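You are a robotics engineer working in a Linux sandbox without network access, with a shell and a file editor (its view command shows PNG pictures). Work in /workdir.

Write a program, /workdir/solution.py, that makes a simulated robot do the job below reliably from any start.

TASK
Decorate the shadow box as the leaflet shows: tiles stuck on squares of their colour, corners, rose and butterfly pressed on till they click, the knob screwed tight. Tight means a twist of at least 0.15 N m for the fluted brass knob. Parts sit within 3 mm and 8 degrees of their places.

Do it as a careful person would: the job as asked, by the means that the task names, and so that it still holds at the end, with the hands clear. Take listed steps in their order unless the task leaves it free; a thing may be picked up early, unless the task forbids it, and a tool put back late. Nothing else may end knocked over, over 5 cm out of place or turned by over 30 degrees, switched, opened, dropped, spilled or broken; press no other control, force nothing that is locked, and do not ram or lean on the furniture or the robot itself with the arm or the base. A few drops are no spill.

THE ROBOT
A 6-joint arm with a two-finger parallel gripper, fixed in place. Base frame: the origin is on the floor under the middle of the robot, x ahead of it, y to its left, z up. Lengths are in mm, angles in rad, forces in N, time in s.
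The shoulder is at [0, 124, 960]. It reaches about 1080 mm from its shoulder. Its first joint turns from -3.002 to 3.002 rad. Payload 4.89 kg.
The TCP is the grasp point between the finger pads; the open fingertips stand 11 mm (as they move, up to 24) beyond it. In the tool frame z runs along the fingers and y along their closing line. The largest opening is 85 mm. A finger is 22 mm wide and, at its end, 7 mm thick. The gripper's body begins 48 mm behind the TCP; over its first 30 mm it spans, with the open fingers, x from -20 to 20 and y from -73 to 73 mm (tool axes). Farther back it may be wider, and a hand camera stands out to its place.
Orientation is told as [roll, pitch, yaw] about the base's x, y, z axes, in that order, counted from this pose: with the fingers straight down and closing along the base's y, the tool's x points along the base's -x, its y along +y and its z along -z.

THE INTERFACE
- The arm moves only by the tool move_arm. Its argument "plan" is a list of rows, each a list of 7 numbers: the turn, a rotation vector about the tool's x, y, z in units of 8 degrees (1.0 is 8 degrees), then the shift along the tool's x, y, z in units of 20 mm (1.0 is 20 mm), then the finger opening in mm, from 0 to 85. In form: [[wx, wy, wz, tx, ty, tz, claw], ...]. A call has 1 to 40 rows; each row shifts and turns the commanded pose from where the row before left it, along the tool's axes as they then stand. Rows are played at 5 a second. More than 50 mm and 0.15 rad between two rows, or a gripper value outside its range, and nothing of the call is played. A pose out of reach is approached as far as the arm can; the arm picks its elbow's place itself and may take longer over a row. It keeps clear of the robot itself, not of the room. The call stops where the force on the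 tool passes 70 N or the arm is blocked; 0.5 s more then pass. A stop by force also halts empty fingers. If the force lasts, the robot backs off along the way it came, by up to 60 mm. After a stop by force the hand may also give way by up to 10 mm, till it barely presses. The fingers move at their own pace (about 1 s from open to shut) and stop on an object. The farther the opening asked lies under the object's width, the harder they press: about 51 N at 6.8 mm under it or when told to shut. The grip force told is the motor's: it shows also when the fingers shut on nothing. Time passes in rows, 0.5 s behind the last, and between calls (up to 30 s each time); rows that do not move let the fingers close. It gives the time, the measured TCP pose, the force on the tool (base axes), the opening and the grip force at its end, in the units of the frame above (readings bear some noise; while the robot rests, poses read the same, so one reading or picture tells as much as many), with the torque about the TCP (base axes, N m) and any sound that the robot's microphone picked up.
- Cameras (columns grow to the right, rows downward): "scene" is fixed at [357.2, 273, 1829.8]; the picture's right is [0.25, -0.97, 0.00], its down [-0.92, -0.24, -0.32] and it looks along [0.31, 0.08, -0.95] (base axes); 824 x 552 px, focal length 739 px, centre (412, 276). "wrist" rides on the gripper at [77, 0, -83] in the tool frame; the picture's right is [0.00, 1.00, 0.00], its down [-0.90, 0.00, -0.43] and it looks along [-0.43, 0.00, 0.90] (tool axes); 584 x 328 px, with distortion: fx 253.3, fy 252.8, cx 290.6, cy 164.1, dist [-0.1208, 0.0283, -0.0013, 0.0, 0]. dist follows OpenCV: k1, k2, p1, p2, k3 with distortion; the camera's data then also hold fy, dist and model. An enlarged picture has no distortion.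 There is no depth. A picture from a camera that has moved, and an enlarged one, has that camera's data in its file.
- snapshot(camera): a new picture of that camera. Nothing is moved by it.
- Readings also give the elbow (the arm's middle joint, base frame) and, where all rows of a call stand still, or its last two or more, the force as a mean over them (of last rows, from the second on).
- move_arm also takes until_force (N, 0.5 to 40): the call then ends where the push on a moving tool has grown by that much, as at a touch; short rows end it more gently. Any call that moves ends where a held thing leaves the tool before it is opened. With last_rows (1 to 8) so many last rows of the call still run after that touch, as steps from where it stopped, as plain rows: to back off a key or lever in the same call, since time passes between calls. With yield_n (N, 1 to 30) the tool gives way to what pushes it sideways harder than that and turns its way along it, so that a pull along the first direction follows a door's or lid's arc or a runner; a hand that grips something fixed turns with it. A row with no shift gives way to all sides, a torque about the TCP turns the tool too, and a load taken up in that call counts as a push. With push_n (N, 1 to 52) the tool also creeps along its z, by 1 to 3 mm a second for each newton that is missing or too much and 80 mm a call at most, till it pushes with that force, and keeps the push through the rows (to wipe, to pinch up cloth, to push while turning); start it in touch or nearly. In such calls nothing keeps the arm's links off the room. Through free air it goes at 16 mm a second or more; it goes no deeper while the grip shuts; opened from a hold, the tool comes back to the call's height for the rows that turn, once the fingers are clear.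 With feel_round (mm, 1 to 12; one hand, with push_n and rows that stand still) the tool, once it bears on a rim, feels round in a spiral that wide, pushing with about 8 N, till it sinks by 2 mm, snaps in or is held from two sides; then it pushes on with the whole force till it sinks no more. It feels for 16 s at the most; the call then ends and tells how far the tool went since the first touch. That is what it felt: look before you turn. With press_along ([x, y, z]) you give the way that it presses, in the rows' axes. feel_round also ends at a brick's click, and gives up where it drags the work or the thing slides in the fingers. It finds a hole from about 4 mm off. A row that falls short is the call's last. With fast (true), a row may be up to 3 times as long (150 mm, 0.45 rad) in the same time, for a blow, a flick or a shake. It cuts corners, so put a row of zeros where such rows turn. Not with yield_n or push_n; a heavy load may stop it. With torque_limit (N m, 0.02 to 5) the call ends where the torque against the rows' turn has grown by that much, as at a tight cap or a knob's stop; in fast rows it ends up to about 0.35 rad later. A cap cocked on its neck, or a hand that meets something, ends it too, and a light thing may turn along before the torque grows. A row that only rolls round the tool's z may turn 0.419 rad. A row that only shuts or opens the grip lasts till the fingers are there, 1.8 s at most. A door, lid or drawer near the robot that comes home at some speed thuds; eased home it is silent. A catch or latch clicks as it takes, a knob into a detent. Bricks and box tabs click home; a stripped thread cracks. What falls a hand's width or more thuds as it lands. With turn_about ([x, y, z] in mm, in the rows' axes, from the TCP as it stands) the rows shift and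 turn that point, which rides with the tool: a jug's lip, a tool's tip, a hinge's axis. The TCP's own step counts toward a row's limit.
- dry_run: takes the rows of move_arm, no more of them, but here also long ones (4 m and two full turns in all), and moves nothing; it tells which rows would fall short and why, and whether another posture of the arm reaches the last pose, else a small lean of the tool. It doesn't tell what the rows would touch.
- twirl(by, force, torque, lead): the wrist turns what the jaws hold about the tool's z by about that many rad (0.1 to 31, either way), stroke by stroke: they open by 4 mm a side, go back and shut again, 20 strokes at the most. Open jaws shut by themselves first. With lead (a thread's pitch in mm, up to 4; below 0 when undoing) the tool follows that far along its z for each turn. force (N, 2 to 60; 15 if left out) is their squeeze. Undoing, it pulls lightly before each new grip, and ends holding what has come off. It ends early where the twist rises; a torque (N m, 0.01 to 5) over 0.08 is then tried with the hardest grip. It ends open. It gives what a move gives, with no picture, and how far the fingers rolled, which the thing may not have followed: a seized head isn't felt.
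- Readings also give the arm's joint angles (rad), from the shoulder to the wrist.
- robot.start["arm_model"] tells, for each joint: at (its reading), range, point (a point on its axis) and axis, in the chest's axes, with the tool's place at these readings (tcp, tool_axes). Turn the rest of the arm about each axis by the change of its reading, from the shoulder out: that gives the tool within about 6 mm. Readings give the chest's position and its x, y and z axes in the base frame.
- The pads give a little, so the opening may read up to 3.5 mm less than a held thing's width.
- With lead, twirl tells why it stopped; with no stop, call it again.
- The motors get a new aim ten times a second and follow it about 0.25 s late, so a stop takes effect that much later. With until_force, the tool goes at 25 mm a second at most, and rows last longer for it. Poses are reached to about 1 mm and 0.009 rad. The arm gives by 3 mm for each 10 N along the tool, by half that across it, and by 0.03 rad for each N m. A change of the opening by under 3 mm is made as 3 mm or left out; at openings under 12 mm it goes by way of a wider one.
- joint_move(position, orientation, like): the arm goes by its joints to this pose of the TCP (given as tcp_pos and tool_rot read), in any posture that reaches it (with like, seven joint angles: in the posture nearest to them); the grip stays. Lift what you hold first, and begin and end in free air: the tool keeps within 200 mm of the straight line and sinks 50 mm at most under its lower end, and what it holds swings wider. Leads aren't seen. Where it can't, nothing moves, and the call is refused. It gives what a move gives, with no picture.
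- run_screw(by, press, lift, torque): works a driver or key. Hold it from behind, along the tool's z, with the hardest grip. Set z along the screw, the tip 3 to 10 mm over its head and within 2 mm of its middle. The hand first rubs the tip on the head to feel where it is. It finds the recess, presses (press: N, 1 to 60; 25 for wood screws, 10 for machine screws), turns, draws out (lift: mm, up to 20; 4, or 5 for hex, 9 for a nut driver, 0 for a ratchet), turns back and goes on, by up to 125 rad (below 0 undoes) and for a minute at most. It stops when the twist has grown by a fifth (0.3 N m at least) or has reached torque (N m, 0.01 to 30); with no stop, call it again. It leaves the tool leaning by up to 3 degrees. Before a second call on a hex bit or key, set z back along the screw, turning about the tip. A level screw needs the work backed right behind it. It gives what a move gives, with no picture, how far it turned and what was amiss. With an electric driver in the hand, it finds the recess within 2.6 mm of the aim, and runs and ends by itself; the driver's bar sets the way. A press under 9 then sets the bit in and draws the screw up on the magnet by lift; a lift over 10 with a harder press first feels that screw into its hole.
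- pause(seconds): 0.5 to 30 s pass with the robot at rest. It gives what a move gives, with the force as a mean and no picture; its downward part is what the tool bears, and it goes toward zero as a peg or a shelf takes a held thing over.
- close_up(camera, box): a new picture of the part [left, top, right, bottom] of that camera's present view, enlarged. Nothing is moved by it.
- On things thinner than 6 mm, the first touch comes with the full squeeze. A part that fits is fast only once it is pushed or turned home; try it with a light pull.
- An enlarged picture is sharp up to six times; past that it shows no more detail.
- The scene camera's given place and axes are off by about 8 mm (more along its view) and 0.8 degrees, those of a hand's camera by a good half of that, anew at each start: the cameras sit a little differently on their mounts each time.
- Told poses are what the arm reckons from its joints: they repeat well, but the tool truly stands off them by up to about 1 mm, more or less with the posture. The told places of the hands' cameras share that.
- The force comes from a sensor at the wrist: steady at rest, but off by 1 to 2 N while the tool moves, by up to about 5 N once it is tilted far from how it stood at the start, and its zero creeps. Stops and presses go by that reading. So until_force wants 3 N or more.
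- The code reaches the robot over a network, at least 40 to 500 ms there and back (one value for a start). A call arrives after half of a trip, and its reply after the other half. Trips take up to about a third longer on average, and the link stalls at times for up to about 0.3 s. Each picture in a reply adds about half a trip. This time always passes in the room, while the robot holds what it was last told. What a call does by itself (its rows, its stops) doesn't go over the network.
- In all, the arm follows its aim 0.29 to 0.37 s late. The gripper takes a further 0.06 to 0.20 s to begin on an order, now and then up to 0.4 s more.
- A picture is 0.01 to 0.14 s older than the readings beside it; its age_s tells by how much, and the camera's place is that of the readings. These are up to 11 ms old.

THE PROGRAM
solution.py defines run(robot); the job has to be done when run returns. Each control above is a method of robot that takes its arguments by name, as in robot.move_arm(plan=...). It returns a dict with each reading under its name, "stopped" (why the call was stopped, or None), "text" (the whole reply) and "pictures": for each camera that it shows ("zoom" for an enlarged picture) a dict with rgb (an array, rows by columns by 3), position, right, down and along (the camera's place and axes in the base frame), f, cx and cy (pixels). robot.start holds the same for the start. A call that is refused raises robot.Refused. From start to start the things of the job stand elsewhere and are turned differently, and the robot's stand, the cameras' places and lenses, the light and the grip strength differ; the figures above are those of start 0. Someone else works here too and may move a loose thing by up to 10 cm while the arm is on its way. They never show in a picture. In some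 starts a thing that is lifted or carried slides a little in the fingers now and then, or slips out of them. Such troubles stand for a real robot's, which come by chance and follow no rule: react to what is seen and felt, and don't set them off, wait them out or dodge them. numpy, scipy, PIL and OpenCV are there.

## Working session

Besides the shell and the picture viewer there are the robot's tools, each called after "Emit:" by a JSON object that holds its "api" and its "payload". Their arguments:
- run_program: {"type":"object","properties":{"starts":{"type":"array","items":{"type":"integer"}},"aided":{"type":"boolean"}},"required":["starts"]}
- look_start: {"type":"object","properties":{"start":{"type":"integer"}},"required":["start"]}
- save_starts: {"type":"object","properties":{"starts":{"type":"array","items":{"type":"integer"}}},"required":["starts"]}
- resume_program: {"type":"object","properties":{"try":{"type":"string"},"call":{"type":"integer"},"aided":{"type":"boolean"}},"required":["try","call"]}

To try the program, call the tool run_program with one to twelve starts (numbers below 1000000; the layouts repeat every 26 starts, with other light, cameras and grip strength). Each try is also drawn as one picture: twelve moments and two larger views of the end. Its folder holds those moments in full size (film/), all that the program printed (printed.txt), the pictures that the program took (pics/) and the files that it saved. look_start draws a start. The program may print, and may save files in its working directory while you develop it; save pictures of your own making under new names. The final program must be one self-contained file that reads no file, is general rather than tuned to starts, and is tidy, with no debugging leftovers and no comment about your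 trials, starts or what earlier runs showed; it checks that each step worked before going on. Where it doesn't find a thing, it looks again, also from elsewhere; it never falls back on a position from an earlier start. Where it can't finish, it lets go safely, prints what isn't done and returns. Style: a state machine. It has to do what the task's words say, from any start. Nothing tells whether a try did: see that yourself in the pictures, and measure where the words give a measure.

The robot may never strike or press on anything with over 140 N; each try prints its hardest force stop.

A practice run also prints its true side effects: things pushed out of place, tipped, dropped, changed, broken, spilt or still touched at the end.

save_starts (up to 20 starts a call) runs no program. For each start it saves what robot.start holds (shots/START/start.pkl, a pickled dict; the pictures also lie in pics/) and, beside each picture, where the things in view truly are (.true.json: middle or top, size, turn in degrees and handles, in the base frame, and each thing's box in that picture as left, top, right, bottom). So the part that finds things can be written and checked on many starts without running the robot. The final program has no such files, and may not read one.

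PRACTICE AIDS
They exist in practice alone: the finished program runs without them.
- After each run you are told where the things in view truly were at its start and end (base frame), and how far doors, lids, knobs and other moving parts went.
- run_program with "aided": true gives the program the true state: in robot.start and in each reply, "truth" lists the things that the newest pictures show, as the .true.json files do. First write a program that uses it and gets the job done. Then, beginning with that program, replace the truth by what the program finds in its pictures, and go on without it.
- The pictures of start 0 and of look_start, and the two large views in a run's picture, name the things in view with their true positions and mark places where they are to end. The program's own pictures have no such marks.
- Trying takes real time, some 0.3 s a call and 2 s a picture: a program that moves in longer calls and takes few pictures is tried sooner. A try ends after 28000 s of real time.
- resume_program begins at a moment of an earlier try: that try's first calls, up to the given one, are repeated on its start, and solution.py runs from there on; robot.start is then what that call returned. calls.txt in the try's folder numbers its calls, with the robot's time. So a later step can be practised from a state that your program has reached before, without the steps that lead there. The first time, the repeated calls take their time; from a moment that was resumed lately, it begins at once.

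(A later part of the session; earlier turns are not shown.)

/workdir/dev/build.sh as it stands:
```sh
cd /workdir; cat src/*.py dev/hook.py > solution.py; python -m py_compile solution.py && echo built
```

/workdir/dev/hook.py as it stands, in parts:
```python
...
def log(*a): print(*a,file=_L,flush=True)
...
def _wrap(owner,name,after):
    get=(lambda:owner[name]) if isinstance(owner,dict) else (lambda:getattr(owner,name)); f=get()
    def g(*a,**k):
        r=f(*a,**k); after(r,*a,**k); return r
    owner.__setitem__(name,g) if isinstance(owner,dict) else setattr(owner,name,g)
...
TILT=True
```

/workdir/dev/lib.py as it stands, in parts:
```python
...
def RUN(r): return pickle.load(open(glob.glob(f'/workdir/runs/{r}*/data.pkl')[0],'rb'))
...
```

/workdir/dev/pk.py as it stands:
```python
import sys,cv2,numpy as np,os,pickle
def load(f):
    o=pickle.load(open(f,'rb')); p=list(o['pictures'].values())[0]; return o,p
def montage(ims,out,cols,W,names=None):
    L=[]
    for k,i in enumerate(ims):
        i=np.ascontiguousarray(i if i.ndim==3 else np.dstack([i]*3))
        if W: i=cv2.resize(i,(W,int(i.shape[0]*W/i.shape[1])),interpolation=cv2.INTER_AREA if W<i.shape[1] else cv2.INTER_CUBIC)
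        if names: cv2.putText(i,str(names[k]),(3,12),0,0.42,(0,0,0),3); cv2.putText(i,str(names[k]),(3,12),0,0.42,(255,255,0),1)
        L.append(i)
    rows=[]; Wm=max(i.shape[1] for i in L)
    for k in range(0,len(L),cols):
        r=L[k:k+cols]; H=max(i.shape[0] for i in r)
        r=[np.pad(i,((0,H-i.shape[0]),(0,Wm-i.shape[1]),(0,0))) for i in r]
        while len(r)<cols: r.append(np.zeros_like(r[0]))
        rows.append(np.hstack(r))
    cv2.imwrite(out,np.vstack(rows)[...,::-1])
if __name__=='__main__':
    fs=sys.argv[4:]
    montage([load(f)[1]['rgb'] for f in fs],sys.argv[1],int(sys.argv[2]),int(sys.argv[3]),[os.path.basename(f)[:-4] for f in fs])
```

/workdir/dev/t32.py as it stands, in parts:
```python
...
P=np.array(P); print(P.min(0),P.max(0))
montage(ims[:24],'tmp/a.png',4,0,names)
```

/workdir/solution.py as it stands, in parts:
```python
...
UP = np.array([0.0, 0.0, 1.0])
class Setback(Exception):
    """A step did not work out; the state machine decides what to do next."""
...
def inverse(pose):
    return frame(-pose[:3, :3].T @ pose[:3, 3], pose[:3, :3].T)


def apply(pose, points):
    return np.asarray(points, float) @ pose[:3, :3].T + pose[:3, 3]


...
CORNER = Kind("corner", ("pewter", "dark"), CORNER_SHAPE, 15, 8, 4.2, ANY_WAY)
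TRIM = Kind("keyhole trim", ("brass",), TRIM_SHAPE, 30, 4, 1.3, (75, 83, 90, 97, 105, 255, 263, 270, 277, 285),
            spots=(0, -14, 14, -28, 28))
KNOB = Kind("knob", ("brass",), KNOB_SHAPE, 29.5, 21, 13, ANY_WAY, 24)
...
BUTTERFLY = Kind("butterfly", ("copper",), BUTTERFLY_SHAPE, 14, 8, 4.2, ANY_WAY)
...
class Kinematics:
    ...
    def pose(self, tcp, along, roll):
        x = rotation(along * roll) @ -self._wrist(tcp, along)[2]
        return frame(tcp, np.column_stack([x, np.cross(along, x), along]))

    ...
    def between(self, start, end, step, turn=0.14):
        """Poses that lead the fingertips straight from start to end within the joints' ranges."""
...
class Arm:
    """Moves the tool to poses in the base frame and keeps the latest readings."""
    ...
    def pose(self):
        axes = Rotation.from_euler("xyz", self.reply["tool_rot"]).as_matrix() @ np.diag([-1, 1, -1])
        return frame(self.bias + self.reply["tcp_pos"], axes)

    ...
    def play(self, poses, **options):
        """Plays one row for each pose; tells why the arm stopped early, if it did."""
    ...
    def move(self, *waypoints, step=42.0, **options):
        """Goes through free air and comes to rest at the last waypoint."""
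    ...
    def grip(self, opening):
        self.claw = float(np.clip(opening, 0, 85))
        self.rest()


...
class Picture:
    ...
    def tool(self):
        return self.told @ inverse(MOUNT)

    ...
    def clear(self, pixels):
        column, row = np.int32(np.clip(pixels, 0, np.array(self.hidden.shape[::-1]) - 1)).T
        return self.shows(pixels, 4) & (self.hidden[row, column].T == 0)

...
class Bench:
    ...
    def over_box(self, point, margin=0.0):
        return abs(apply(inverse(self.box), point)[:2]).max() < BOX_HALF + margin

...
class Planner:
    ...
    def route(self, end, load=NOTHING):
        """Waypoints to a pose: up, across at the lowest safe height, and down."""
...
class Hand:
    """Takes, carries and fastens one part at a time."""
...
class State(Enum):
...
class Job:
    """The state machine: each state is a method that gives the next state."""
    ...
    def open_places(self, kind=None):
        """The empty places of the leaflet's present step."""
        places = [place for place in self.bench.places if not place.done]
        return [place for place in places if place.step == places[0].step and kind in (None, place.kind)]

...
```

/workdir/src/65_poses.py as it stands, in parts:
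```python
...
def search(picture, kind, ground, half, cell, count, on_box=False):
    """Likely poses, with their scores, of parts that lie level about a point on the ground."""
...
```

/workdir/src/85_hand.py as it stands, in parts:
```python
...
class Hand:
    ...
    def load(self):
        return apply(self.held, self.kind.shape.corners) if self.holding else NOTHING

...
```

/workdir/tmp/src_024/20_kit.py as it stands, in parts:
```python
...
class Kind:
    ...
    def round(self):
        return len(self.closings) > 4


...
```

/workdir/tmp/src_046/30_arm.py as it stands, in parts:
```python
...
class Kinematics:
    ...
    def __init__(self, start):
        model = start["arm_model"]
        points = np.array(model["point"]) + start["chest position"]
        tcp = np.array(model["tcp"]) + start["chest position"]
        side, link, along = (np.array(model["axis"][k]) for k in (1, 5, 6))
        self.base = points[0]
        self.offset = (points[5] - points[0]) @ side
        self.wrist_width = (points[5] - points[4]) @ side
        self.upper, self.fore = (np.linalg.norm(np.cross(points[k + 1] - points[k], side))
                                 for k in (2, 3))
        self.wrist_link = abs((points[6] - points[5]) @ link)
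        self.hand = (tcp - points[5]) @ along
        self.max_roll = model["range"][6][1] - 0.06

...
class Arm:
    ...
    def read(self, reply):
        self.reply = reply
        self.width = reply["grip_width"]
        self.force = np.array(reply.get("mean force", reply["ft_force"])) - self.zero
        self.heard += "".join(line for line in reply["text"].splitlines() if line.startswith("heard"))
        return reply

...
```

View /workdir/runs/047_start2007/film.png

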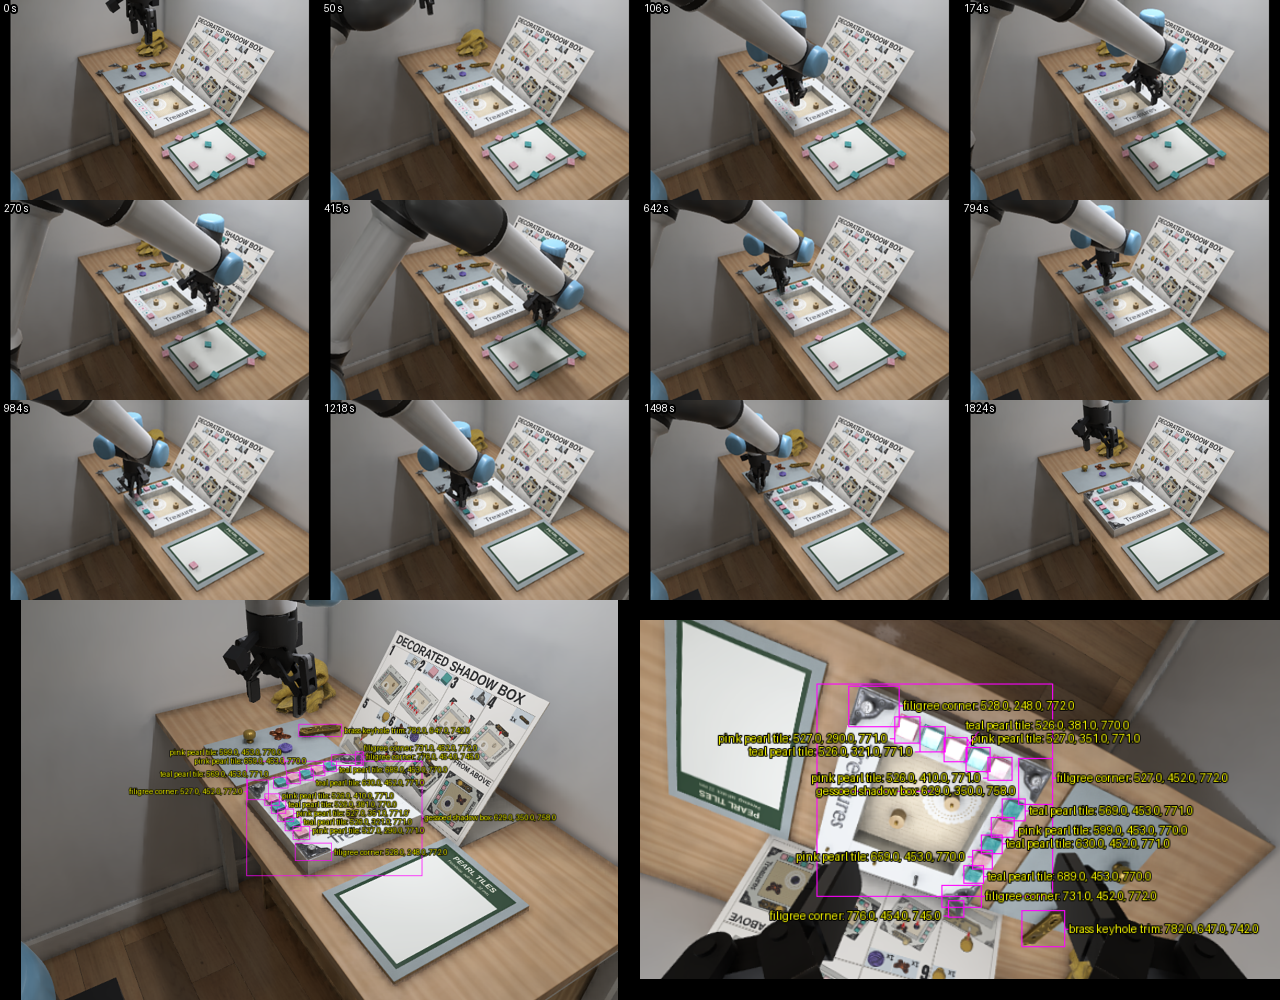

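```bash
cd /workdir; ls -d runs/*/ | wc -l; for f in runs/*/printed.txt; do n=$(grep -c "left the tool" $f); if [ $n -gt 0 ]; then echo $(dirname $f | cut -d/ -f2) $(grep "left the tool" $f | sed 's/: the arm.*row \([0-9]*\):.*/@\1/' | tr '\n' ' ') "|" $(grep "Not done\|decorated\|crash" $f | cut -c1-40); fi; done; grep -h -B3 -A5 "!!.*left the tool" runs/0[2-4]*/log.txt | grep "move_arm\|locate\[" | cut -c1-130 | sed 's/ F .* w / w /'
```

```text
153
026_start130 PICK@5 | Not done: keyhole trim, knob, rose, butt
027_start174 PICK@6 | The box is decorated.
027_start178 PICK@5 LAY_DOWN@6 | The box is decorated.
035_start182 AIM@8 | Not done: keyhole trim, knob, rose, butt
035_start185 AIM@6 | The box is decorated.
035_start189 AIM@5 | The box is decorated.
035_start190 AIM@4 | The box is decorated.
035_start196 PRESS@8 PRESS@6 PRESS@3 | The box is decorated.
036_start239 FASTEN@1 | The box is decorated.
038_start182 TILT stopped stopped in row 7: the held thing left the tool; the commande | The box is decorated.
040_start196 AIM@5 AIM@10 | Not done: keyhole trim, knob, rose, butt
046_start272 PICK@3 | The box is decorated.
046_start278 TILT stopped stopped in row 7: the held thing left the tool; the commande | The box is decorated.
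047_start2002 PICK@5 | The box is decorated.
047_start2007 AIM@13 | Not done: corner, keyhole trim, knob, ro
   #169 move_arm {} z795.3 w 19.7 stopped in row 5: the held thing left the tool; t
   locate[28] #177 keyhole trim agree 0.21 [848.4 892.2 732.3] yaw -141 tilt 0.0 
   #580 move_arm {} z796.4 w 19.9 stopped in row 6: the held thing left the tool; the c
   locate[114] #588 keyhole trim agree 0.98 [741.6 681.9 736.5] yaw -6 tilt 6.2 | truth d [ 0.93 -0.21 -1.5 ] yaw -0.6 tilt 6
   #621 move_arm {} z795.6 w 19.5 stopped in row 5: the held thing left the tool; the 
   locate[118] #629 keyhole trim agree 0.99 [625.6 749.9 738. ] yaw -53 tilt 0.0 | truth d [-1.36 -0.1  -0.98] yaw -180.0 tilt 0
   #638 move_arm {} z823.0 w 19.5 stopped in row 6: the held thing left the tool; the com
   locate[120] #646 keyhole trim agree 0.97 [574.3 751.6 737.6] yaw 145 tilt 0.0 | truth d [-1.66  0.55 -1.43] yaw -0.3 tilt 0
   #704 move_arm {} z837.0 w 19.6 stopped in row 8: the held thing left the tool; the c
   #527 move_arm {} z825.1 w 4.0 stopped in row 6: the held thing left the tool; the co
   locate[109] #535 corner agree 0.96 [633.4 600.6 738. ] yaw 97 tilt 0.0 | truth d [ 0.62  0.7  -0.5 ] yaw 0.0 tilt 0
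   #657 move_arm {} z838.2 w 19.6 stopped in row 5: the held thing left the tool; the comm
   locate[137] #665 knob agree 0.97 [893.1 -97.9 761.9] yaw 75 tilt 178.7 
   #508 move_arm {} z819.0 w 6.1 stopped in row 4: the held thing left the tool; the comm
   locate[108] #516 corner agree 0.94 [279.8 558.9 738.4] yaw 52 tilt 0.0 | truth d [-1.47  1.72 -0.11] yaw -0.6 tilt 0
   #782 move_arm {'until_force': 12.0} z809.8 w 0.0 stopped in row 8: the held thing lef
   locate[156] #790 rose agree 0.72 [453.5 396.8 752.1] yaw -9 tilt 177.3 
   #897 move_arm {'until_force': 12.0} z807.2 w 0.0 stopped in row 6: the held thing left
   locate[168] #905 rose agree 0.64 [452.2 404.5 752.6] yaw 79 tilt 166.4 
   #997 move_arm {'until_force': 12.0} z795.0 w 0.0 stopped in row 3: the held thing l
   locate[180] #1005 rose agree 0.86 [458.3 390.2 752.1] yaw 167 tilt 170.6 
   #525 move_arm {} z830.9 w 4.8 stopped in row 5: the held thing left the tool; the co
   locate[102] #533 corner agree 0.79 [432.9 742.5 737.8] yaw -90 tilt 0.0 | truth d [ 0.85  0.48 -0.7 ] yaw -0.2 tilt 0
   #706 move_arm {} z831.5 w 20.0 stopped in row 10: the held thing left the tool; the com
   locate[133] #714 keyhole trim agree 0.56 [560.2 595.4 739. ] yaw 47 tilt 0.0 | truth d [ 1.2   0.38 -0.01] yaw -179.9 tilt 180
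   #775 move_arm {} z781.6 w 20.4 stopped in row 3: the held thing left the tool; the com
   locate[128] #783 keyhole trim agree 0.97 [803.7 702.4 730.2] yaw 2 tilt 0.0 | truth d [-0.32 -0.58 -0.77] yaw 179.5 tilt 0
```

```bash
cd /workdir; python - <<'E'
import glob,cv2,numpy as np,json
fs=sorted(glob.glob('runs/047_start2007/pics/*_zoom.png'),key=lambda f:int(f.split('/')[-1].split('_')[0]))
ims=[]
for f in fs[150:]:
    d=json.load(open(f.replace('.png','.json'))); 
    if 'camera' in d and isinstance(d['camera'],dict): d=d['camera']
    v=np.array([776,454,745.])-d['position']; z=v@d['along']; u=d['f']*(v@d['right'])/z+d['cx']; w=d['f']*(v@d['down'])/z+d['cy']
    im=cv2.imread(f); h,W=im.shape[:2]
    if z>0 and 30<u<W-30 and 30<w<h-30:
        r=d['f']*60/z; k=125/r; o=cv2.warpAffine(im,np.array([[k,0,125-k*u],[0,k,125-k*w]]),(250,250),flags=cv2.INTER_CUBIC); cv2.putText(o,f.split('/')[-1][:3],(3,15),0,0.5,(0,255,255)); ims.append(o)
print(len(ims)); ims=ims[::max(1,len(ims)//12)][:12]; ims+=[ims[0]*0]*(12-len(ims))
cv2.imwrite('tmp/a.png',np.vstack([np.hstack(ims[:6]),np.hstack(ims[6:])]))
E
```

```text
2
```

View /workdir/tmp/a.png

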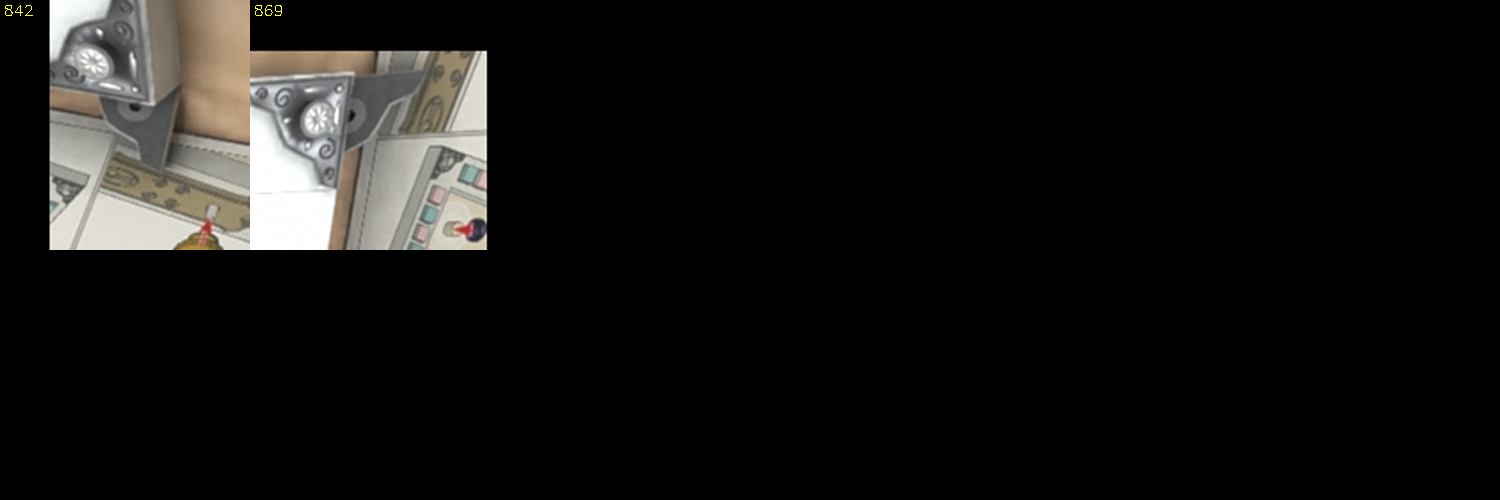

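```bash
cd /workdir; cat > dev/t43.py <<'E'
import glob,re,collections,numpy as np
S=collections.defaultdict(list); N=collections.Counter(); out=[]
for f in sorted(glob.glob('/workdir/runs/0[2-9]*/log.txt')):
    for blk in open(f).read().split('LOCATE #')[1:]:
        kind=blk.split('\n')[0].split()[-1]
        if 'took w' not in blk: continue
        a,b=blk.split('took w',1); N[kind]+=1
        g=re.search(r'grasp open ([\d.]+) lean (\d+)',a); z0=re.findall(r'truth d \[(.*?)\]',a)
        if 'left the tool' in b.split('FASTEN')[0]: out.append((f.split('/')[-2],kind,g.groups(),b.split('\n')[0],z0[-1:] )); continue
        m=re.search(r'(?<!BOX)_SHAPE agree.*truth d \[(.*?)\]',b.split('FASTEN')[0])
        if z0 and m:
            dz=float(m.group(1).split()[2])-float(z0[-1].split()[2])
            if dz>1.8: S[kind].append(round(dz,1))
for k in N: print(k,N[k],sorted(S[k]))
for o in out: print(*o)
E
python dev/t43.py; grep -h "keyhole" runs/026_start130/printed.txt runs/035_start182/printed.txt | cut -c1-100 | sort | uniq -c
```

```text
      1 LOCATE: no keyhole trim lies where one seemed to
      1 No keyhole trim is to be found.
      2 Not done: keyhole trim, knob, rose, butterfly.Traceback (most recent call last):
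  File "/workdir/dev/t43.py", line 9, in <module>
    if 'left the tool' in b.split('FASTEN')[0]: out.append((f.split('/')[-2],kind,g.groups(),b.split('\n')[0],z0[-1:] )); continue
                                                                                  ^^^^^^^^
AttributeError: 'NoneType' object has no attribute 'groups'
```

```bash
cd /workdir; sed -i 's/g.groups()/g and g.groups()/' dev/t43.py; python dev/t43.py;  grep -h -A3 "left the tool" runs/035_start182/log.txt | cut -c1-260 | head -5; grep -h "TRIM" -A3 runs/046_start278/log.txt | grep "put_on"; python - <<'E'
import json,glob
for t in json.load(open(sorted(glob.glob('/workdir/shots/1000/pics/*scene.true.json'))[0])) if True else []:
    print(t) if isinstance(t,str) else None
E
```

```text
tile 813 [1.8, 1.9, 2.1, 2.1, 2.2, 2.2, 2.3, 2.3, 2.4, 2.4, 2.4, 2.4, 2.4, 2.9, 2.9, 3.0, 3.0, 3.1, 3.1, 3.2, 3.8, 5.3]
trim 130 [3.2, 3.6, 3.8]
knob 997 []
butterfly 56 []
rose 1039 []
corner 235 [2.1, 2.4]
027_start178 trim None  30.0 [-7.61  0.   26.38] ['-0.69  0.09 -0.98']
035_start182 trim ('39.0', '0')  30.1 [-0.16  0.   24.71] [' 1.67 -0.99 -1.54']
035_start185 corner ('24.0', '0')  14.8 [ 0.02  0.   28.5 ] [' 0.19  0.4  -0.49']
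035_start189 knob ('38.5', '0')  29.6 [ 0.48  0.   36.17] []
035_start190 corner ('24.0', '0')  14.8 [-0.05  0.   28.54] ['-1.09  1.43 -0.02']
036_start239 tile ('31.0', '0')  22.0 [-0.38  0.   25.71] ['-1.3   0.05 -0.14']
040_start196 corner ('24.0', '0')  14.7 [-0.1  0.  28.6] [' 0.65  0.7  -1.1 ']
040_start196 trim ('39.0', '0')  30.1 [-0.08  0.   25.14] [' 1.36  0.45 -2.24']
   #704 move_arm {} z837.0 F [-0.3, 0.2, -0.5] M [-0.04, -0.03, 0.02] w 19.6 stopped in row 8: the held thing left the tool; the commanded pose is now the measured one
  !! aim Setback('the arm did not get there (stopped in row 8: the held thing left the tool; the commanded pose is now the measured one)') w 19.6
  RECOVER #704 
   survey #708 butt(39,316)0.88 rose(43,254)0.79 knob(-36,455)0.65 knob(15,171)0.57 corn(364,324)0.51
  SEARCH #708 
   put_on [ 0.44 -0.3   0.05] F [-0.67 -0.32  5.49]
time_s
things
```

```bash
cd /workdir; cat dev/short.py | cut -c1-200; grep -n "^def \|^class " src/10_geometry.py | cut -d: -f2- | tr '\n' ' '; sed -n 60,102p src/60_fitting.py; python dev/ov.py 040_start196 370 133 142
```

```text
CAP=2400
_survey=Job.survey
def _s(j):
    r=_survey(j); b=j.bench
    b.places=b.places[1:3]+b.places[14:]
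    for p in b.loose:
        if p.kind.tile: p.score+=apply(inverse(b.desk),p.pose[:3,3])[0]/300
    return r
Job.survey=_s
_once=set()
def once(k):
    if k in _once: return False
    _once.add(k); log('  FORCED',k); return True
_on_seat=Eyes.on_seat
def _o(s,kind,seat):
    seen,a=_on_seat(s,kind,seat)
    return (shifted(seen,np.array([3,0,0])) if kind.tile and once('check') else seen),a
Eyes.on_seat=_o
_pwf=Hand.press_with_fingertips
def _p(s,seat,pushes):
    e=_pwf(s,seat,pushes)
    return e+8 if s.kind is KNOB and int(seat[0,3])%2 and once('jam') else e
Hand.press_with_fingertips=_p
_bn=Eyes.box_near
def _b(s,place):
    if s.arm.width<40 and place.kind is ROSE and once('drop'+place.kind.name):
        c=s.arm.claw; s.arm.grip(c+20); s.arm.grip(c); raise Setback('forced drop')
    return _bn(s,place)
Eyes.box_near=_b
class Setback(Exception): def unit(v): def wrap(angle, period=2 * np.pi): def heading(angle): def rotation(vector): def rotation_vector(matrix): def angle_between(a, b): def swing(a, b): def frame(origin=(0, 0, 0), axes=None, yaw=0.0): def inverse(pose): def apply(pose, points): def shifted(pose, offset): def nudged(pose, step): def slid(pose, point, step): def difference(pose, other): def yaw_of(pose): def tilt_of(pose): def grid(*axes):             profiles = sample(blur(score, max(0.3 * spread, 1.0)), lines)
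            fall = fall + np.maximum(-np.diff(profiles, axis=1), 0) * (1 - weights[:, None])
            weights = ramp(fall @ window, 0.03, 0.3)
        if fine:
            contrast = np.linalg.norm(np.diff(sample(self.sharp, lines), axis=1), axis=2)
            fall[outer:], weights[outer:] = 1, ramp(contrast[outer:] @ window, 8, 40)
            fall = fall * contrast
        strength = fall ** 2 * window + 1e-12
        offsets = strength @ steps / strength.sum(1)
        return points, normals / scale, pixels + normals * offsets[:, None], weights * picture.clear(pixels)

    def agreement(self, shape, pose):
        """The share of the shape's visible outline that the picture bears out."""
        points, normals, pixels, weights = self.edges(shape, pose, 0.65)
        expected = self.picture.project(apply(pose, points))
        misses = abs(np.sum((pixels - expected) * normals, axis=1))
        return float(weights @ ramp(misses, 1.1, 0.5) / max(self.picture.clear(expected).sum(), 15))


def fit(shape, views, pose, freedom, reach=3.0, expected=None):
    """The pose that lays the shape's outline on the pictures, and how well it then agrees.

    Each row of freedom is a step (shift and turn, in base axes) by which the pose may well be off;
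    reach is how far from the first guess edges are looked for.
    """
    expected = pose if expected is None else expected
    amounts = np.linalg.lstsq(freedom.T, difference(pose, expected), rcond=None)[0]
    for width in np.r_[np.geomspace(max(reach, 0.8), 0.8, int(2 + 2 * reach)), 0.6, 0.45, 0.35, 0.3]:
        pose = nudged(expected, amounts @ freedom)
        normal, right = np.eye(len(amounts)), -amounts
        for view in views:
            points, normals, pixels, weights = view.edges(shape, pose, width)
            seen = [np.sum((view.picture.project(apply(nudged(pose, step), points)) - pixels) * normals, 1)
                    for step in np.vstack([np.zeros(6), freedom * 1e-3])]
            slopes = (np.array(seen[1:]) - seen[0]) * 1e3
            weights = weights / (1 + (2 * seen[0] / width) ** 2) / (2 * width) ** 2
            normal = normal + (slopes * weights) @ slopes.T
            right = right - (slopes * weights) @ seen[0]
        amounts = amounts + np.linalg.solve(normal, right)
    pose = nudged(expected, amounts @ freedom)
    return pose, min(view.agreement(shape, pose) for view in views)
```

View /workdir/tmp/a.png

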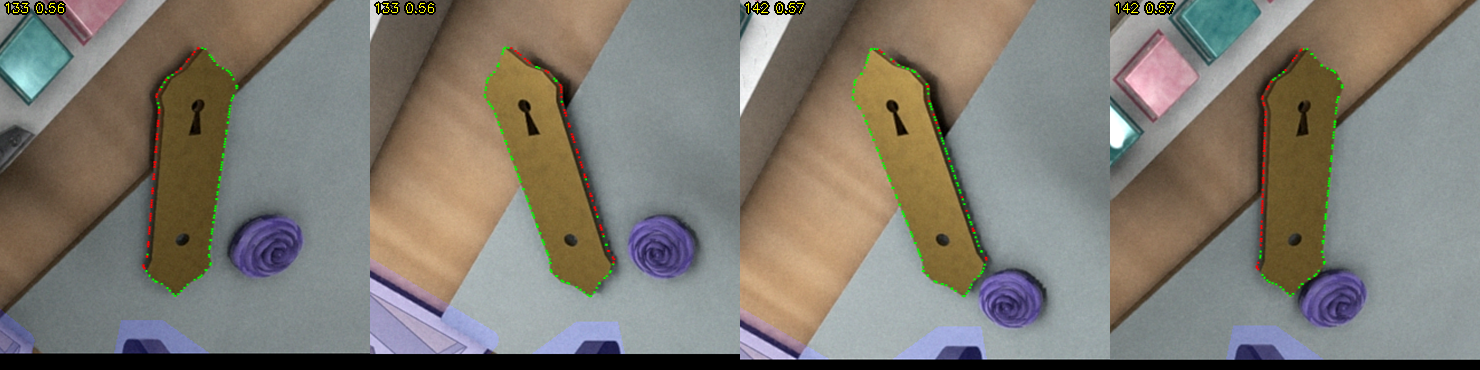

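```bash
cd /workdir; grep -A4 "locate\[13[3-6]\]\|locate\[14[34]\]" runs/040_start196/log.txt | cut -c1-170 | head -16; cat > dev/drop.py <<'E'

CAP=2600; TILT=False
_survey=Job.survey
def _s(j):
    r=_survey(j); b=j.bench; global _RNG,_JOB
    _RNG=np.random.default_rng(int(abs(b.box[0,3])*1000)); _JOB=j
    b.places=b.places[10:]; j.unreviewed=[]
    return r
Job.survey=_s
_DROPS={}
_move=Arm.move
def _carry(s,tool):
    way=s.planner.route(tool,s.load); a=s.arm
    if s.holding and s.planner.bench.over_box(tool[:3,3],30) and _DROPS.get(s.kind,0)<{CORNER:6,TRIM:3,BUTTERFLY:3}.get(s.kind,1):
        _DROPS[s.kind]=_DROPS.get(s.kind,0)+1; poses=[]
        for p,q in zip([a.aim]+way,way): poses+=a.kinematics.between(p,q,42)
        n=min(int(_RNG.integers(2,12)),len(poses)); a.play(poses[:n]); c=a.claw; a.grip(c+16); a.grip(c)
        log('  FORCED',s.kind.name,n,len(poses),apply(inverse(s.planner.bench.desk),a.pose[:3,3]))
        raise Setback('forced drop')
    a.move(*way)
Hand.carry=_carry
_search=Job.search
def _se(j):
    if j.searches<2 and j.effort<90: return _search(j)
    p=j.open_places()[0]; log('  GIVEN UP',p.kind.name); print('GIVEN UP',p.kind.name)
    for t in _LOST.values():
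        if p.kind.name.split()[0] in t['name']: log('    ',t['centre'],t['tilt'],apply(inverse(j.bench.desk),t['centre']))
    j.bench.places.remove(p); j.searches=j.effort=0
    if p.kind is TRIM: j.bench.places=[q for q in j.bench.places if q.kind is not KNOB]
    return State.CHOOSE
Job.search=_se
_choose=Job.choose
Job.choose=lambda j:State.SEARCH if j.effort>=90 and j.open_places() else _choose(j)
_LOST={}
def _note(r,s,*a,**k):
    if k.get('lost'): _LOST.clear()
    _LOST.update({(t['name'],*t['centre']):t for t in SPY.truth if 'centre' in t})
_wrap(Eyes,'survey',_note)
Hand.screw=lambda s:None
Job.rescrew=lambda j:(setattr(j.place,'done',True),State.CHOOSE)[1]
E
sh dev/build.sh; cat dev/drop.py >> solution.py
```

```text
   locate[133] #714 keyhole trim agree 0.56 [560.2 595.4 739. ] yaw 47 tilt 0.0 | truth d [ 1.2   0.38 -0.01] yaw -179.9 tilt 180
  !! locate Setback('no keyhole trim lies where one seemed to') w 85.1
  RECOVER #714 
   survey #718 butt(-77,430)0.87 knob(-150,392)0.86 rose(13,256)0.84 keyh(21,196)0.84 knob(101,453)0.46 knob(108,507)0.45
LOCATE #718 keyhole trim
   locate[134] #722 keyhole trim agree 0.90 [560.3 595.9 740.9] yaw 47 tilt 14.3 | truth d [1.88 0.4  1.78] yaw -179.8 tilt 180
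   grasp open 39.0 lean 0 tooltilt 14 roll -0.2 slack 179
   fit[135] #725 TRIM_SHAPE agree 0.67 d(tool) [-0.22  0.29 -0.  ] [0. 0. 1.] | truth d [1.82 0.75 1.85] yaw -0.8 tilt 180
  !! pick Setback('the fingers did not get the keyhole trim') w 20.0
  RECOVER #729 
--
   locate[136] #737 keyhole trim agree 0.90 [558.3 597.9 740.6] yaw -137 tilt 14.5 | truth d [0.77 0.43 1.47] yaw 0.2 tilt 180
   grasp open 39.0 lean 0 tooltilt 14 roll 0.0 slack 137
  DRAG #737 
   drag tooltilt 0 [ 11.65 -43.47   0.    -0.    -0.    -0.45] to [558.52 572.64 740.56]
   #743 move_arm {'push_n': 5.0} z769.6 F [-0.4, 2.3, 4.6] M [-0.08, 0.09, -0.03] w 0.0 
built
```

Emit:
{"api": "run_program", "payload": {"starts": [300,301,302,303], "aided": true}}

```text
start 300: the program ran to its end; ended at 1683 s after 825 calls; force stops 0; side effects: none; picture: runs/048_start300/film.png
truly, at the start (base frame, mm): gessoed shadow box middle [510.0, 391.0, 758.0], turned -92.0 degrees; teal pearl tile middle [404.0, 135.0, 743.0], turned 13.0 degrees; pink pearl tile middle [652.0, 193.0, 743.0], turned -68.0 degrees; teal pearl tile middle [591.0, 73.0, 743.0], turned -32.0 degrees; pink pearl tile middle [526.0, 4.0, 734.0], turned 27.0 degrees; teal pearl tile middle [698.0, 122.0, 734.0], turned 7.0 degrees; pink pearl tile middle [415.0, 45.0, 743.0], turned 33.0 degrees; teal pearl tile middle [552.0, 206.0, 743.0], turned 62.0 degrees; pink pearl tile middle [472.0, 216.0, 743.0], turned 168.0 degrees; teal pearl tile middle [537.0, 48.0, 743.0], turned 9.0 degrees; pink pearl tile middle [675.0, 80.0, 743.0], turned 6.0 degrees; filigree corner middle [439.0, 735.0, 744.0], turned -90.0 degrees; filigree corner middle [439.0, 677.0, 744.0], turned 0.0 degrees; filigree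 corner middle [550.0, 829.0, 736.0], turned -76.0 degrees; filigree corner middle [476.0, 613.0, 744.0], turned 173.0 degrees; brass keyhole trim middle [606.0, 726.0, 742.0], turned 164.0 degrees
truly, at the end (base frame, mm): gessoed shadow box middle [509.0, 392.0, 758.0], turned -92.0 degrees; teal pearl tile middle [404.0, 135.0, 743.0], turned 13.0 degrees; pink pearl tile middle [652.0, 193.0, 743.0], turned -68.0 degrees; teal pearl tile middle [591.0, 73.0, 743.0], turned -32.0 degrees; pink pearl tile middle [526.0, 4.0, 734.0], turned 27.0 degrees; teal pearl tile middle [698.0, 122.0, 734.0], turned 7.0 degrees; pink pearl tile middle [415.0, 45.0, 743.0], turned 33.0 degrees; teal pearl tile middle [552.0, 206.0, 743.0], turned 62.0 degrees; pink pearl tile middle [472.0, 216.0, 743.0], turned 168.0 degrees; teal pearl tile middle [537.0, 48.0, 743.0], turned 9.0 degrees; pink pearl tile middle [675.0, 80.0, 743.0], turned 6.0 degrees; filigree corner middle [410.0, 497.0, 772.0], turned -89.0 degrees; filigree corner middle [403.0, 293.0, 772.0], turned -1.0 degrees; filigree corner middle [599.0, 489.0, 774.0], turned -83.0 degrees; filigree corner middle [614.0, 490.0, 772.0], turned 179.0 degrees; brass keyhole trim middle [560.0, 396.0, 740.0], turned -78.0 degrees
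AIM: forced drop
AIM: forced drop
AIM: forced drop
AIM: forced drop
PICK: the corner is not where it was
AIM: forced drop
AIM: forced drop
GIVEN UP corner
AIM: forced drop
AIM: forced drop
AIM: forced drop
GIVEN UP keyhole trim
AIM: forced drop
AIM: forced drop
AIM: forced drop
AIM: forced drop
The box is decorated.
SCORE ok

start 301: the program ran to its end; ended at 1576 s after 781 calls; force stops 0; side effects: none; picture: runs/048_start301/film.png
truly, at the start (base frame, mm): gessoed shadow box middle [574.0, 469.0, 758.0], turned -93.0 degrees; teal pearl tile middle [461.0, 265.0, 743.0], turned 52.0 degrees; pink pearl tile middle [608.0, 217.0, 743.0], turned 97.0 degrees; teal pearl tile middle [537.0, 131.0, 743.0], turned 148.0 degrees; pink pearl tile middle [708.0, 139.0, 743.0], turned 87.0 degrees; teal pearl tile middle [467.0, 108.0, 743.0], turned 22.0 degrees; pink pearl tile middle [590.0, 105.0, 743.0], turned 31.0 degrees; teal pearl tile middle [684.0, 277.0, 740.0], turned 116.0 degrees; pink pearl tile middle [628.0, 268.0, 742.0], turned -11.0 degrees; teal pearl tile middle [510.0, 182.0, 743.0], turned 99.0 degrees; pink pearl tile middle [638.0, 72.0, 743.0], turned 159.0 degrees; filigree corner middle [461.0, 795.0, 744.0], turned 101.0 degrees; filigree corner middle [510.0, 677.0, 744.0], turned -147.0 degrees; filigree corner middle [602.0, 789.0, 744.0], turned -57.0 degrees; filigree corner middle [627.0, 887.0, 736.0], turned 23.0 degrees; brass keyhole trim middle [711.0, 736.0, 742.0], turned -32.0 degrees
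truly, at the end (base frame, mm): gessoed shadow box middle [574.0, 468.0, 758.0], turned -93.0 degrees; teal pearl tile middle [461.0, 265.0, 743.0], turned 52.0 degrees; pink pearl tile middle [608.0, 217.0, 743.0], turned 97.0 degrees; teal pearl tile middle [537.0, 131.0, 743.0], turned 148.0 degrees; pink pearl tile middle [708.0, 139.0, 743.0], turned 87.0 degrees; teal pearl tile middle [467.0, 108.0, 743.0], turned 22.0 degrees; pink pearl tile middle [590.0, 105.0, 743.0], turned 31.0 degrees; teal pearl tile middle [684.0, 277.0, 740.0], turned 115.0 degrees; pink pearl tile middle [628.0, 268.0, 742.0], turned -11.0 degrees; teal pearl tile middle [510.0, 182.0, 743.0], turned 99.0 degrees; pink pearl tile middle [638.0, 72.0, 743.0], turned 159.0 degrees; filigree corner middle [670.0, 361.0, 772.0], turned 87.0 degrees; filigree corner middle [681.0, 564.0, 772.0], turned 176.0 degrees; filigree corner middle [478.0, 576.0, 772.0], turned -93.0 degrees; filigree corner middle [466.0, 372.0, 772.0], turned -3.0 degrees; brass keyhole trim middle [610.0, 612.0, 734.0], turned -4.0 degrees
AIM: forced drop
AIM: forced drop
AIM: forced drop
AIM: forced drop
AIM: forced drop
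AIM: forced drop
LOCATE: no corner lies where one seemed to
AIM: the corner has slid in the fingers
AIM: forced drop
LOCATE: no keyhole trim lies where one seemed to
LOCATE: no keyhole trim lies where one seemed to
LOCATE: no keyhole trim lies where one seemed to
DRAG: the fingers cannot get at the keyhole trim
LOCATE: no keyhole trim lies where one seemed to
GIVEN UP keyhole trim
AIM: forced drop
AIM: forced drop
AIM: forced drop
AIM: forced drop
The box is decorated.
SCORE ok

start 302: the program ran to its end; ended at 2692 s after 1142 calls; force stops 1, the hardest at 70 N; side effects: none; picture: runs/048_start302/film.png
truly, at the start (base frame, mm): gessoed shadow box middle [562.0, 362.0, 758.0], turned -86.0 degrees; teal pearl tile middle [507.0, 173.0, 742.0], turned 57.0 degrees; pink pearl tile middle [624.0, 185.0, 734.0], turned 102.0 degrees; teal pearl tile middle [684.0, 74.0, 743.0], turned -40.0 degrees; pink pearl tile middle [706.0, -25.0, 743.0], turned 87.0 degrees; teal pearl tile middle [737.0, 26.0, 740.0], turned 100.0 degrees; pink pearl tile middle [490.0, 54.0, 743.0], turned -95.0 degrees; teal pearl tile middle [443.0, 56.0, 740.0], turned -152.0 degrees; pink pearl tile middle [441.0, 139.0, 739.0], turned 54.0 degrees; teal pearl tile middle [637.0, -39.0, 739.0], turned 150.0 degrees; pink pearl tile middle [564.0, -46.0, 734.0], turned 61.0 degrees; filigree corner middle [428.0, 739.0, 737.0], turned 87.0 degrees; filigree corner middle [469.0, 664.0, 744.0], turned -141.0 degrees; filigree corner middle [623.0, 782.0, 736.0], turned 59.0 degrees; filigree corner middle [643.0, 557.0, 744.0], turned -97.0 degrees; brass keyhole trim middle [799.0, 672.0, 734.0], turned 43.0 degrees
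truly, at the end (base frame, mm): gessoed shadow box middle [562.0, 362.0, 758.0], turned -86.0 degrees; teal pearl tile middle [507.0, 173.0, 741.0], turned 58.0 degrees; pink pearl tile middle [624.0, 185.0, 734.0], turned 102.0 degrees; teal pearl tile middle [684.0, 73.0, 743.0], turned -40.0 degrees; pink pearl tile middle [705.0, -26.0, 743.0], turned 87.0 degrees; teal pearl tile middle [737.0, 26.0, 739.0], turned 101.0 degrees; pink pearl tile middle [490.0, 53.0, 743.0], turned -95.0 degrees; teal pearl tile middle [442.0, 55.0, 740.0], turned -153.0 degrees; pink pearl tile middle [440.0, 139.0, 739.0], turned 54.0 degrees; teal pearl tile middle [636.0, -40.0, 739.0], turned 151.0 degrees; pink pearl tile middle [564.0, -46.0, 734.0], turned 61.0 degrees; filigree corner middle [512.0, 417.0, 742.0], turned 29.0 degrees; filigree corner middle [650.0, 744.0, 745.0], turned 43.0 degrees; filigree corner middle [526.0, 515.0, 736.0], turned -89.0 degrees; filigree corner middle [499.0, 496.0, 736.0], turned -51.0 degrees; brass keyhole trim middle [711.0, 231.0, 734.0], turned -95.0 degrees
AIM: forced drop
AIM: forced drop
AIM: forced drop
LOCATE: no corner lies where one seemed to
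AIM: forced drop
LOCATE: no corner lies where one seemed to
PICK: the fingers did not get the corner
PICK: the fingers did not get the corner
LOCATE: no corner lies where one seemed to
PICK: the fingers did not get the corner
LOCATE: no corner lies where one seemed to
PICK: the fingers did not get the corner
LOCATE: no corner lies where one seemed to
PICK: the fingers did not get the corner
PICK: the fingers did not get the corner
AIM: forced drop
PICK: the fingers did not get the corner
GIVEN UP corner
PICK: the fingers did not get the corner
PICK: the fingers did not get the corner
PICK: the fingers did not get the corner
PICK: the fingers did not get the corner
PICK: the fingers did not get the corner
PICK: the fingers did not get the corner
LOCATE: no corner lies where one seemed to
PICK: the fingers did not get the corner
PICK: the fingers did not get the corner
LOCATE: no corner lies where one seemed to
LOCATE: no corner lies where one seemed to
LOCATE: no corner lies where one seemed to
LOCATE: no corner lies where one seemed to
LOCATE: no corner lies where one seemed to
GIVEN UP corner
LOCATE: no corner lies where one seemed to
LOCATE: no corner lies where one seemed to
GIVEN UP corner
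GIVEN UP corner
AIM: forced drop
AIM: forced drop
AIM: forced drop
LOCATE: no keyhole trim lies where one seemed to
LOCATE: no keyhole trim lies where one seemed to
LOCATE: no keyhole trim lies where one seemed to
LOCATE: no keyhole trim lies where one seemed to
LOCATE: no keyhole trim lies where one seemed to
LOCATE: no keyhole trim lies where one seemed to
LOCATE: no keyhole trim lies where one seemed to
LOCATE: no keyhole trim lies where one seemed to
LOCATE: no keyhole trim lies where one seemed to
LOCATE: no keyhole trim lies where one seemed to
LOCATE: no keyhole trim lies where one seemed to
LOCATE: no keyhole trim lies where one seemed to
GIVEN UP keyhole trim
AIM: forced drop
PICK: the fingers did not get the rose
AIM: forced drop
GIVEN UP rose
PICK: the fingers did not get the butterfly
crash
SCORE ok

start 303: the program ran to its end; ended at 1218 s after 661 calls; force stops 0; side effects: none; picture: runs/048_start303/film.png
truly, at the start (base frame, mm): gessoed shadow box middle [545.0, -325.0, 758.0], turned -136.0 degrees; teal pearl tile middle [480.0, -502.0, 734.0], turned -54.0 degrees; pink pearl tile middle [262.0, -440.0, 741.0], turned -76.0 degrees; teal pearl tile middle [425.0, -620.0, 743.0], turned 151.0 degrees; pink pearl tile middle [335.0, -604.0, 743.0], turned 148.0 degrees; teal pearl tile middle [276.0, -566.0, 743.0], turned 139.0 degrees; pink pearl tile middle [287.0, -482.0, 743.0], turned 171.0 degrees; teal pearl tile middle [409.0, -480.0, 743.0], turned -112.0 degrees; pink pearl tile middle [362.0, -450.0, 743.0], turned 152.0 degrees; teal pearl tile middle [223.0, -503.0, 743.0], turned 180.0 degrees; pink pearl tile middle [419.0, -675.0, 743.0], turned 14.0 degrees; filigree corner middle [696.0, -22.0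, 744.0], turned 122.0 degrees; filigree corner middle [807.0, 3.0, 736.0], turned -155.0 degrees; filigree corner middle [889.0, -75.0, 736.0], turned 139.0 degrees; filigree corner middle [749.0, -90.0, 744.0], turned -14.0 degrees; brass keyhole trim middle [855.0, -258.0, 741.0], turned 144.0 degrees
truly, at the end (base frame, mm): gessoed shadow box middle [545.0, -325.0, 758.0], turned -136.0 degrees; teal pearl tile middle [480.0, -502.0, 734.0], turned -54.0 degrees; pink pearl tile middle [262.0, -440.0, 741.0], turned -76.0 degrees; teal pearl tile middle [425.0, -620.0, 743.0], turned 151.0 degrees; pink pearl tile middle [335.0, -604.0, 743.0], turned 148.0 degrees; teal pearl tile middle [276.0, -566.0, 743.0], turned 139.0 degrees; pink pearl tile middle [287.0, -482.0, 743.0], turned 171.0 degrees; teal pearl tile middle [409.0, -480.0, 743.0], turned -112.0 degrees; pink pearl tile middle [362.0, -450.0, 743.0], turned 152.0 degrees; teal pearl tile middle [223.0, -503.0, 743.0], turned 180.0 degrees; pink pearl tile middle [419.0, -675.0, 743.0], turned 14.0 degrees; filigree corner middle [543.0, -469.0, 772.0], turned 44.0 degrees; filigree corner middle [547.0, -181.0, 772.0], turned -135.0 degrees; filigree corner middle [689.0, -327.0, 772.0], turned 133.0 degrees; filigree corner middle [401.0, -323.0, 772.0], turned -46.0 degrees; brass keyhole trim middle [599.0, -336.0, 757.0], turned -137.0 degrees
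AIM: forced drop
AIM: forced drop
AIM: forced drop
AIM: forced drop
AIM: forced drop
AIM: forced drop
AIM: forced drop
AIM: forced drop
PICK: the fingers did not get the keyhole trim
PICK: the fingers did not get the keyhole trim
GIVEN UP keyhole trim
AIM: forced drop
AIM: forced drop
LOCATE: no butterfly lies where one seemed to
AIM: forced drop
AIM: forced drop
PICK: the butterfly is not where it was
PICK: the butterfly is not where it was
PICK: the butterfly is not where it was
GIVEN UP butterfly
The box is decorated.
SCORE ok
```

```bash
cd /workdir; grep -A14 Traceback runs/048_start302/log.txt | tail -3 | cut -c1-200; cat > dev/t44.py <<'E'
exec(open('/workdir/dev/lib.py').read())
import re
for f in sorted(glob.glob(f'/workdir/runs/{sys.argv[1]}*/log.txt')):
    r=f.split('/')[-2]; d=RUN(r); out=[]; last=''
    for l in open(f):
        s=None
        if 'FORCED' in l: s='\n F:'+l.split()[1][:4]
        m=re.search(r'locate\[(\d+)\] #(\d+) .* agree ([\d.]+) \[(.*?)\] yaw \S+ tilt ([\d.]+)(?:.*tilt (\d+))?',l)
        if m:
            p=apply(inverse(d['desk']),np.fromstring(m.group(4),sep=' ')); s='[%s (%d,%d,%d) a%s t%.0f/%s]'%(m.group(1),*p,m.group(3)[1:],float(m.group(5)),m.group(6) or '')
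        if '!!' in l and 'forced' not in l: s='!'+l.split()[1]
        if 'GIVEN UP' in l: s='GIVEUP\n'
        if l.startswith('  DRAG'): s='drag'
        if l.startswith('  LAY_DOWN'): s='lay'
        if l.startswith('  FASTEN'): s='FASTEN'
        if s: out.append(s)
    L=[x for x in ' '.join(out).split('\n') if '!' in x or 'GIVE' in x or len(sys.argv)>2]
    print(r); print('\n'.join(x if len(x)<420 else x[:300]+' ... '+x[-100:] for x in L))
E
python dev/t44.py 048; python - <<'E'
import cv2,numpy as np
ims=[cv2.imread(f'/workdir/runs/048_start{s}/film.png')[620:980,640:1280] for s in (300,301,302,303)]
cv2.imwrite('/workdir/tmp/a.png',np.vstack([np.hstack(ims[:2]),np.hstack(ims[2:])]))
E
```

```text
real 2604.7647099494934 {'snapshot': 0.7145786285400391, 'move_arm': 2090.41002702713, 'close_up': 127.48932147026062} cpu 381.681855728
SCORE 
048_start300
 F:corn [10 (-125,-65,36) a.91 t5/0] lay [12 (-46,-250,9) a.97 t0/0] !pick [14 (-73,-319,8) a.88 t0/0] 
 F:corn [20 (-96,-248,8) a.92 t0/0] FASTEN [27 (-55,220,8) a.77 t0/0] FASTEN [34 (-101,210,9) a.88 t0/0] FASTEN GIVEUP
 F:keyh [49 (24,-10,10) a.84 t13/180] drag [50 (25,-10,10) a.83 t12/180] drag [51 (25,-10,10) a.86 t12/180] drag [52 (26,-10,10) a.87 t12/180] drag [53 (26,-9,9) a.86 t12/180] drag [54 (25,-9,10) a.86 t12/180] drag [55 (25,-8,10) a.86 t12/180] drag [56 (25,-8,10) a.87 t12/180] drag [57 (24,-8,10) a. ... -5,10) a.86 t13/180] drag [65 (22,-4,10) a.85 t13/180] drag [66 (21,-3,10) a.86 t13/180] drag GIVEUP
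048_start301
 F:corn [14 (28,54,6) a.87 t0/0] FASTEN [21 (-113,-75,38) a.66 t0/12] drag [22 (-111,-76,30) a.62 t18/12] !locate [23 (-68,210,10) a.79 t4/4] lay [25 (-74,312,8) a.92 t0/0] FASTEN [32 (-77,236,9) a.94 t0/0] FASTEN [39 (-114,-76,38) a.60 t0/12] !aim lay [44 (-65,224,8) a.94 t0/0] FASTEN [52 (121,286,8) a.99 t0/0] drag [53 (163,298,5) a.87 t5/6] drag [54 (166,289,5) a.00 t6/5] lay [56 (-87,313,8) a.98 t0/0] 
 F:keyh [58 (40,160,0) a.52 t0/0] !locate [59 (40,159,1) a.60 t0/0] drag [60 (18,163,1) a.54 t0/0] !locate [61 (18,162,1) a.69 t0/0] drag [62 (11,164,1) a.54 t0/0] !locate [63 (11,163,1) a.63 t0/0] drag !drag [64 (11,163,0) a.91 t0/0] drag [65 (35,163,1) a.60 t0/0] drag [66 (5,164,1) a.57 t0/0] !locate [67 (5,163,0) a.93 t0/0] drag [68 (-2,165,0) a.59 t0/0] drag GIVEUP
048_start302
 F:corn [8 (-82,52,11) a.37 t19/46] !locate [9 (-29,242,8) a.77 t0/0] 
 F:corn [11 (29,215,28) a.35 t40/180] !locate [12 (-52,172,9) a.68 t0/180] !pick [14 (23,223,17) a.66 t1/180] !pick [16 (-77,50,9) a.57 t18/46] !locate [17 (-52,172,9) a.80 t0/180] !pick [19 (-81,55,11) a.52 t29/46] !locate [20 (24,223,17) a.74 t2/180] !pick [22 (30,219,30) a.25 t44/180] !locate [23 ... 0] drag [27 (60,246,18) a.68 t5/180] !pick [29 (79,229,8) a.74 t0/0] lay [31 (-32,283,8) a.90 t0/0] 
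 F:corn [33 (64,246,16) a.82 t0/180] !pick [35 (63,246,16) a.80 t0/180] drag GIVEUP
 [36 (86,283,17) a.79 t0/180] !pick [38 (86,283,17) a.80 t1/180] !pick [40 (86,282,16) a.79 t1/180] drag [41 (109,323,16) a.82 t1/180] !pick [43 (109,323,16) a.83 t0/180] !pick [45 (108,323,16) a.76 t1/180] drag [46 (88,361,17) a.73 t1/180] !pick [48 (88,361,17) a.82 t0/180] !pick [50 (88,361,16) a. ... 1 t40/46] !locate [60 (-89,155,9) a.52 t0/180] !locate [61 (-65,167,25) a.17 t40/180] !locate GIVEUP
 [62 (-80,55,10) a.42 t18/46] !locate [63 (-79,57,19) a.33 t37/46] !locate GIVEUP
 GIVEUP
 F:keyh [72 (123,16,7) a.66 t12/180] drag [73 (118,41,3) a.51 t17/] !locate [74 (119,41,2) a.49 t0/] !locate [75 (118,40,3) a.92 t8/] drag [76 (120,16,2) a.23 t0/] !locate [77 (120,16,4) a.88 t6/] drag [78 (121,-24,1) a.20 t0/] !locate [79 (121,-25,1) a.21 t0/] !locate [80 (120,-25,4) a.85 t6/] drag ... 1,2) a.86 t5/] drag [91 (121,-117,4) a.58 t8/180] !locate [92 (122,-117,3) a.70 t13/180] drag GIVEUP
 F:rose [97 (29,67,5) a.76 t0/] drag [98 (27,68,7) a.83 t13/] drag [99 (30,67,12) a.77 t29/] drag [100 (28,65,9) a.79 t11/] drag [101 (29,67,12) a.79 t28/] drag [102 (29,66,12) a.79 t29/] drag [103 (27,64,9) a.78 t10/] drag [104 (25,64,5) a.71 t0/] drag [105 (27,64,12) a.80 t27/] drag [106 (27,64,12) a.80 t28/] !pick [108 (-80,434,0) a.82 t0/] 
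 F:butt [110 (27,69,5) a.78 t0/] drag [111 (28,69,12) a.78 t29/] drag [112 (26,67,8) a.80 t10/] drag [113 (28,68,12) a.79 t27/] drag [114 (28,68,12) a.80 t27/] drag [115 (27,67,12) a.80 t26/] drag [116 (27,67,12) a.78 t28/] drag [117 (27,67,12) a.80 t28/] drag [118 (25,65,9) a.79 t11/] drag GIVEUP
 [119 (-94,194,17) a.80 t1/] !pick [121 (-94,194,17) a.81 t0/]
048_start303
 F:keyh [48 (30,42,24) a.85 t21/17] drag [49 (29,42,25) a.90 t20/17] !pick [51 (24,42,23) a.96 t17/17] drag [52 (25,40,24) a.81 t20/16] drag [53 (24,37,24) a.83 t19/16] !pick GIVEUP
 F:butt [66 (29,258,27) a.19 t21/] !locate [67 (31,259,27) a.79 t45/] lay [69 (-23,316,8) a.88 t0/] 
 F:butt [73 (-10,165,5) a.79 t11/] !pick [75 (-10,165,5) a.86 t11/] !pick [77 (-10,165,5) a.83 t10/] drag [78 (-15,165,5) a.79 t11/] !pick GIVEUP
```

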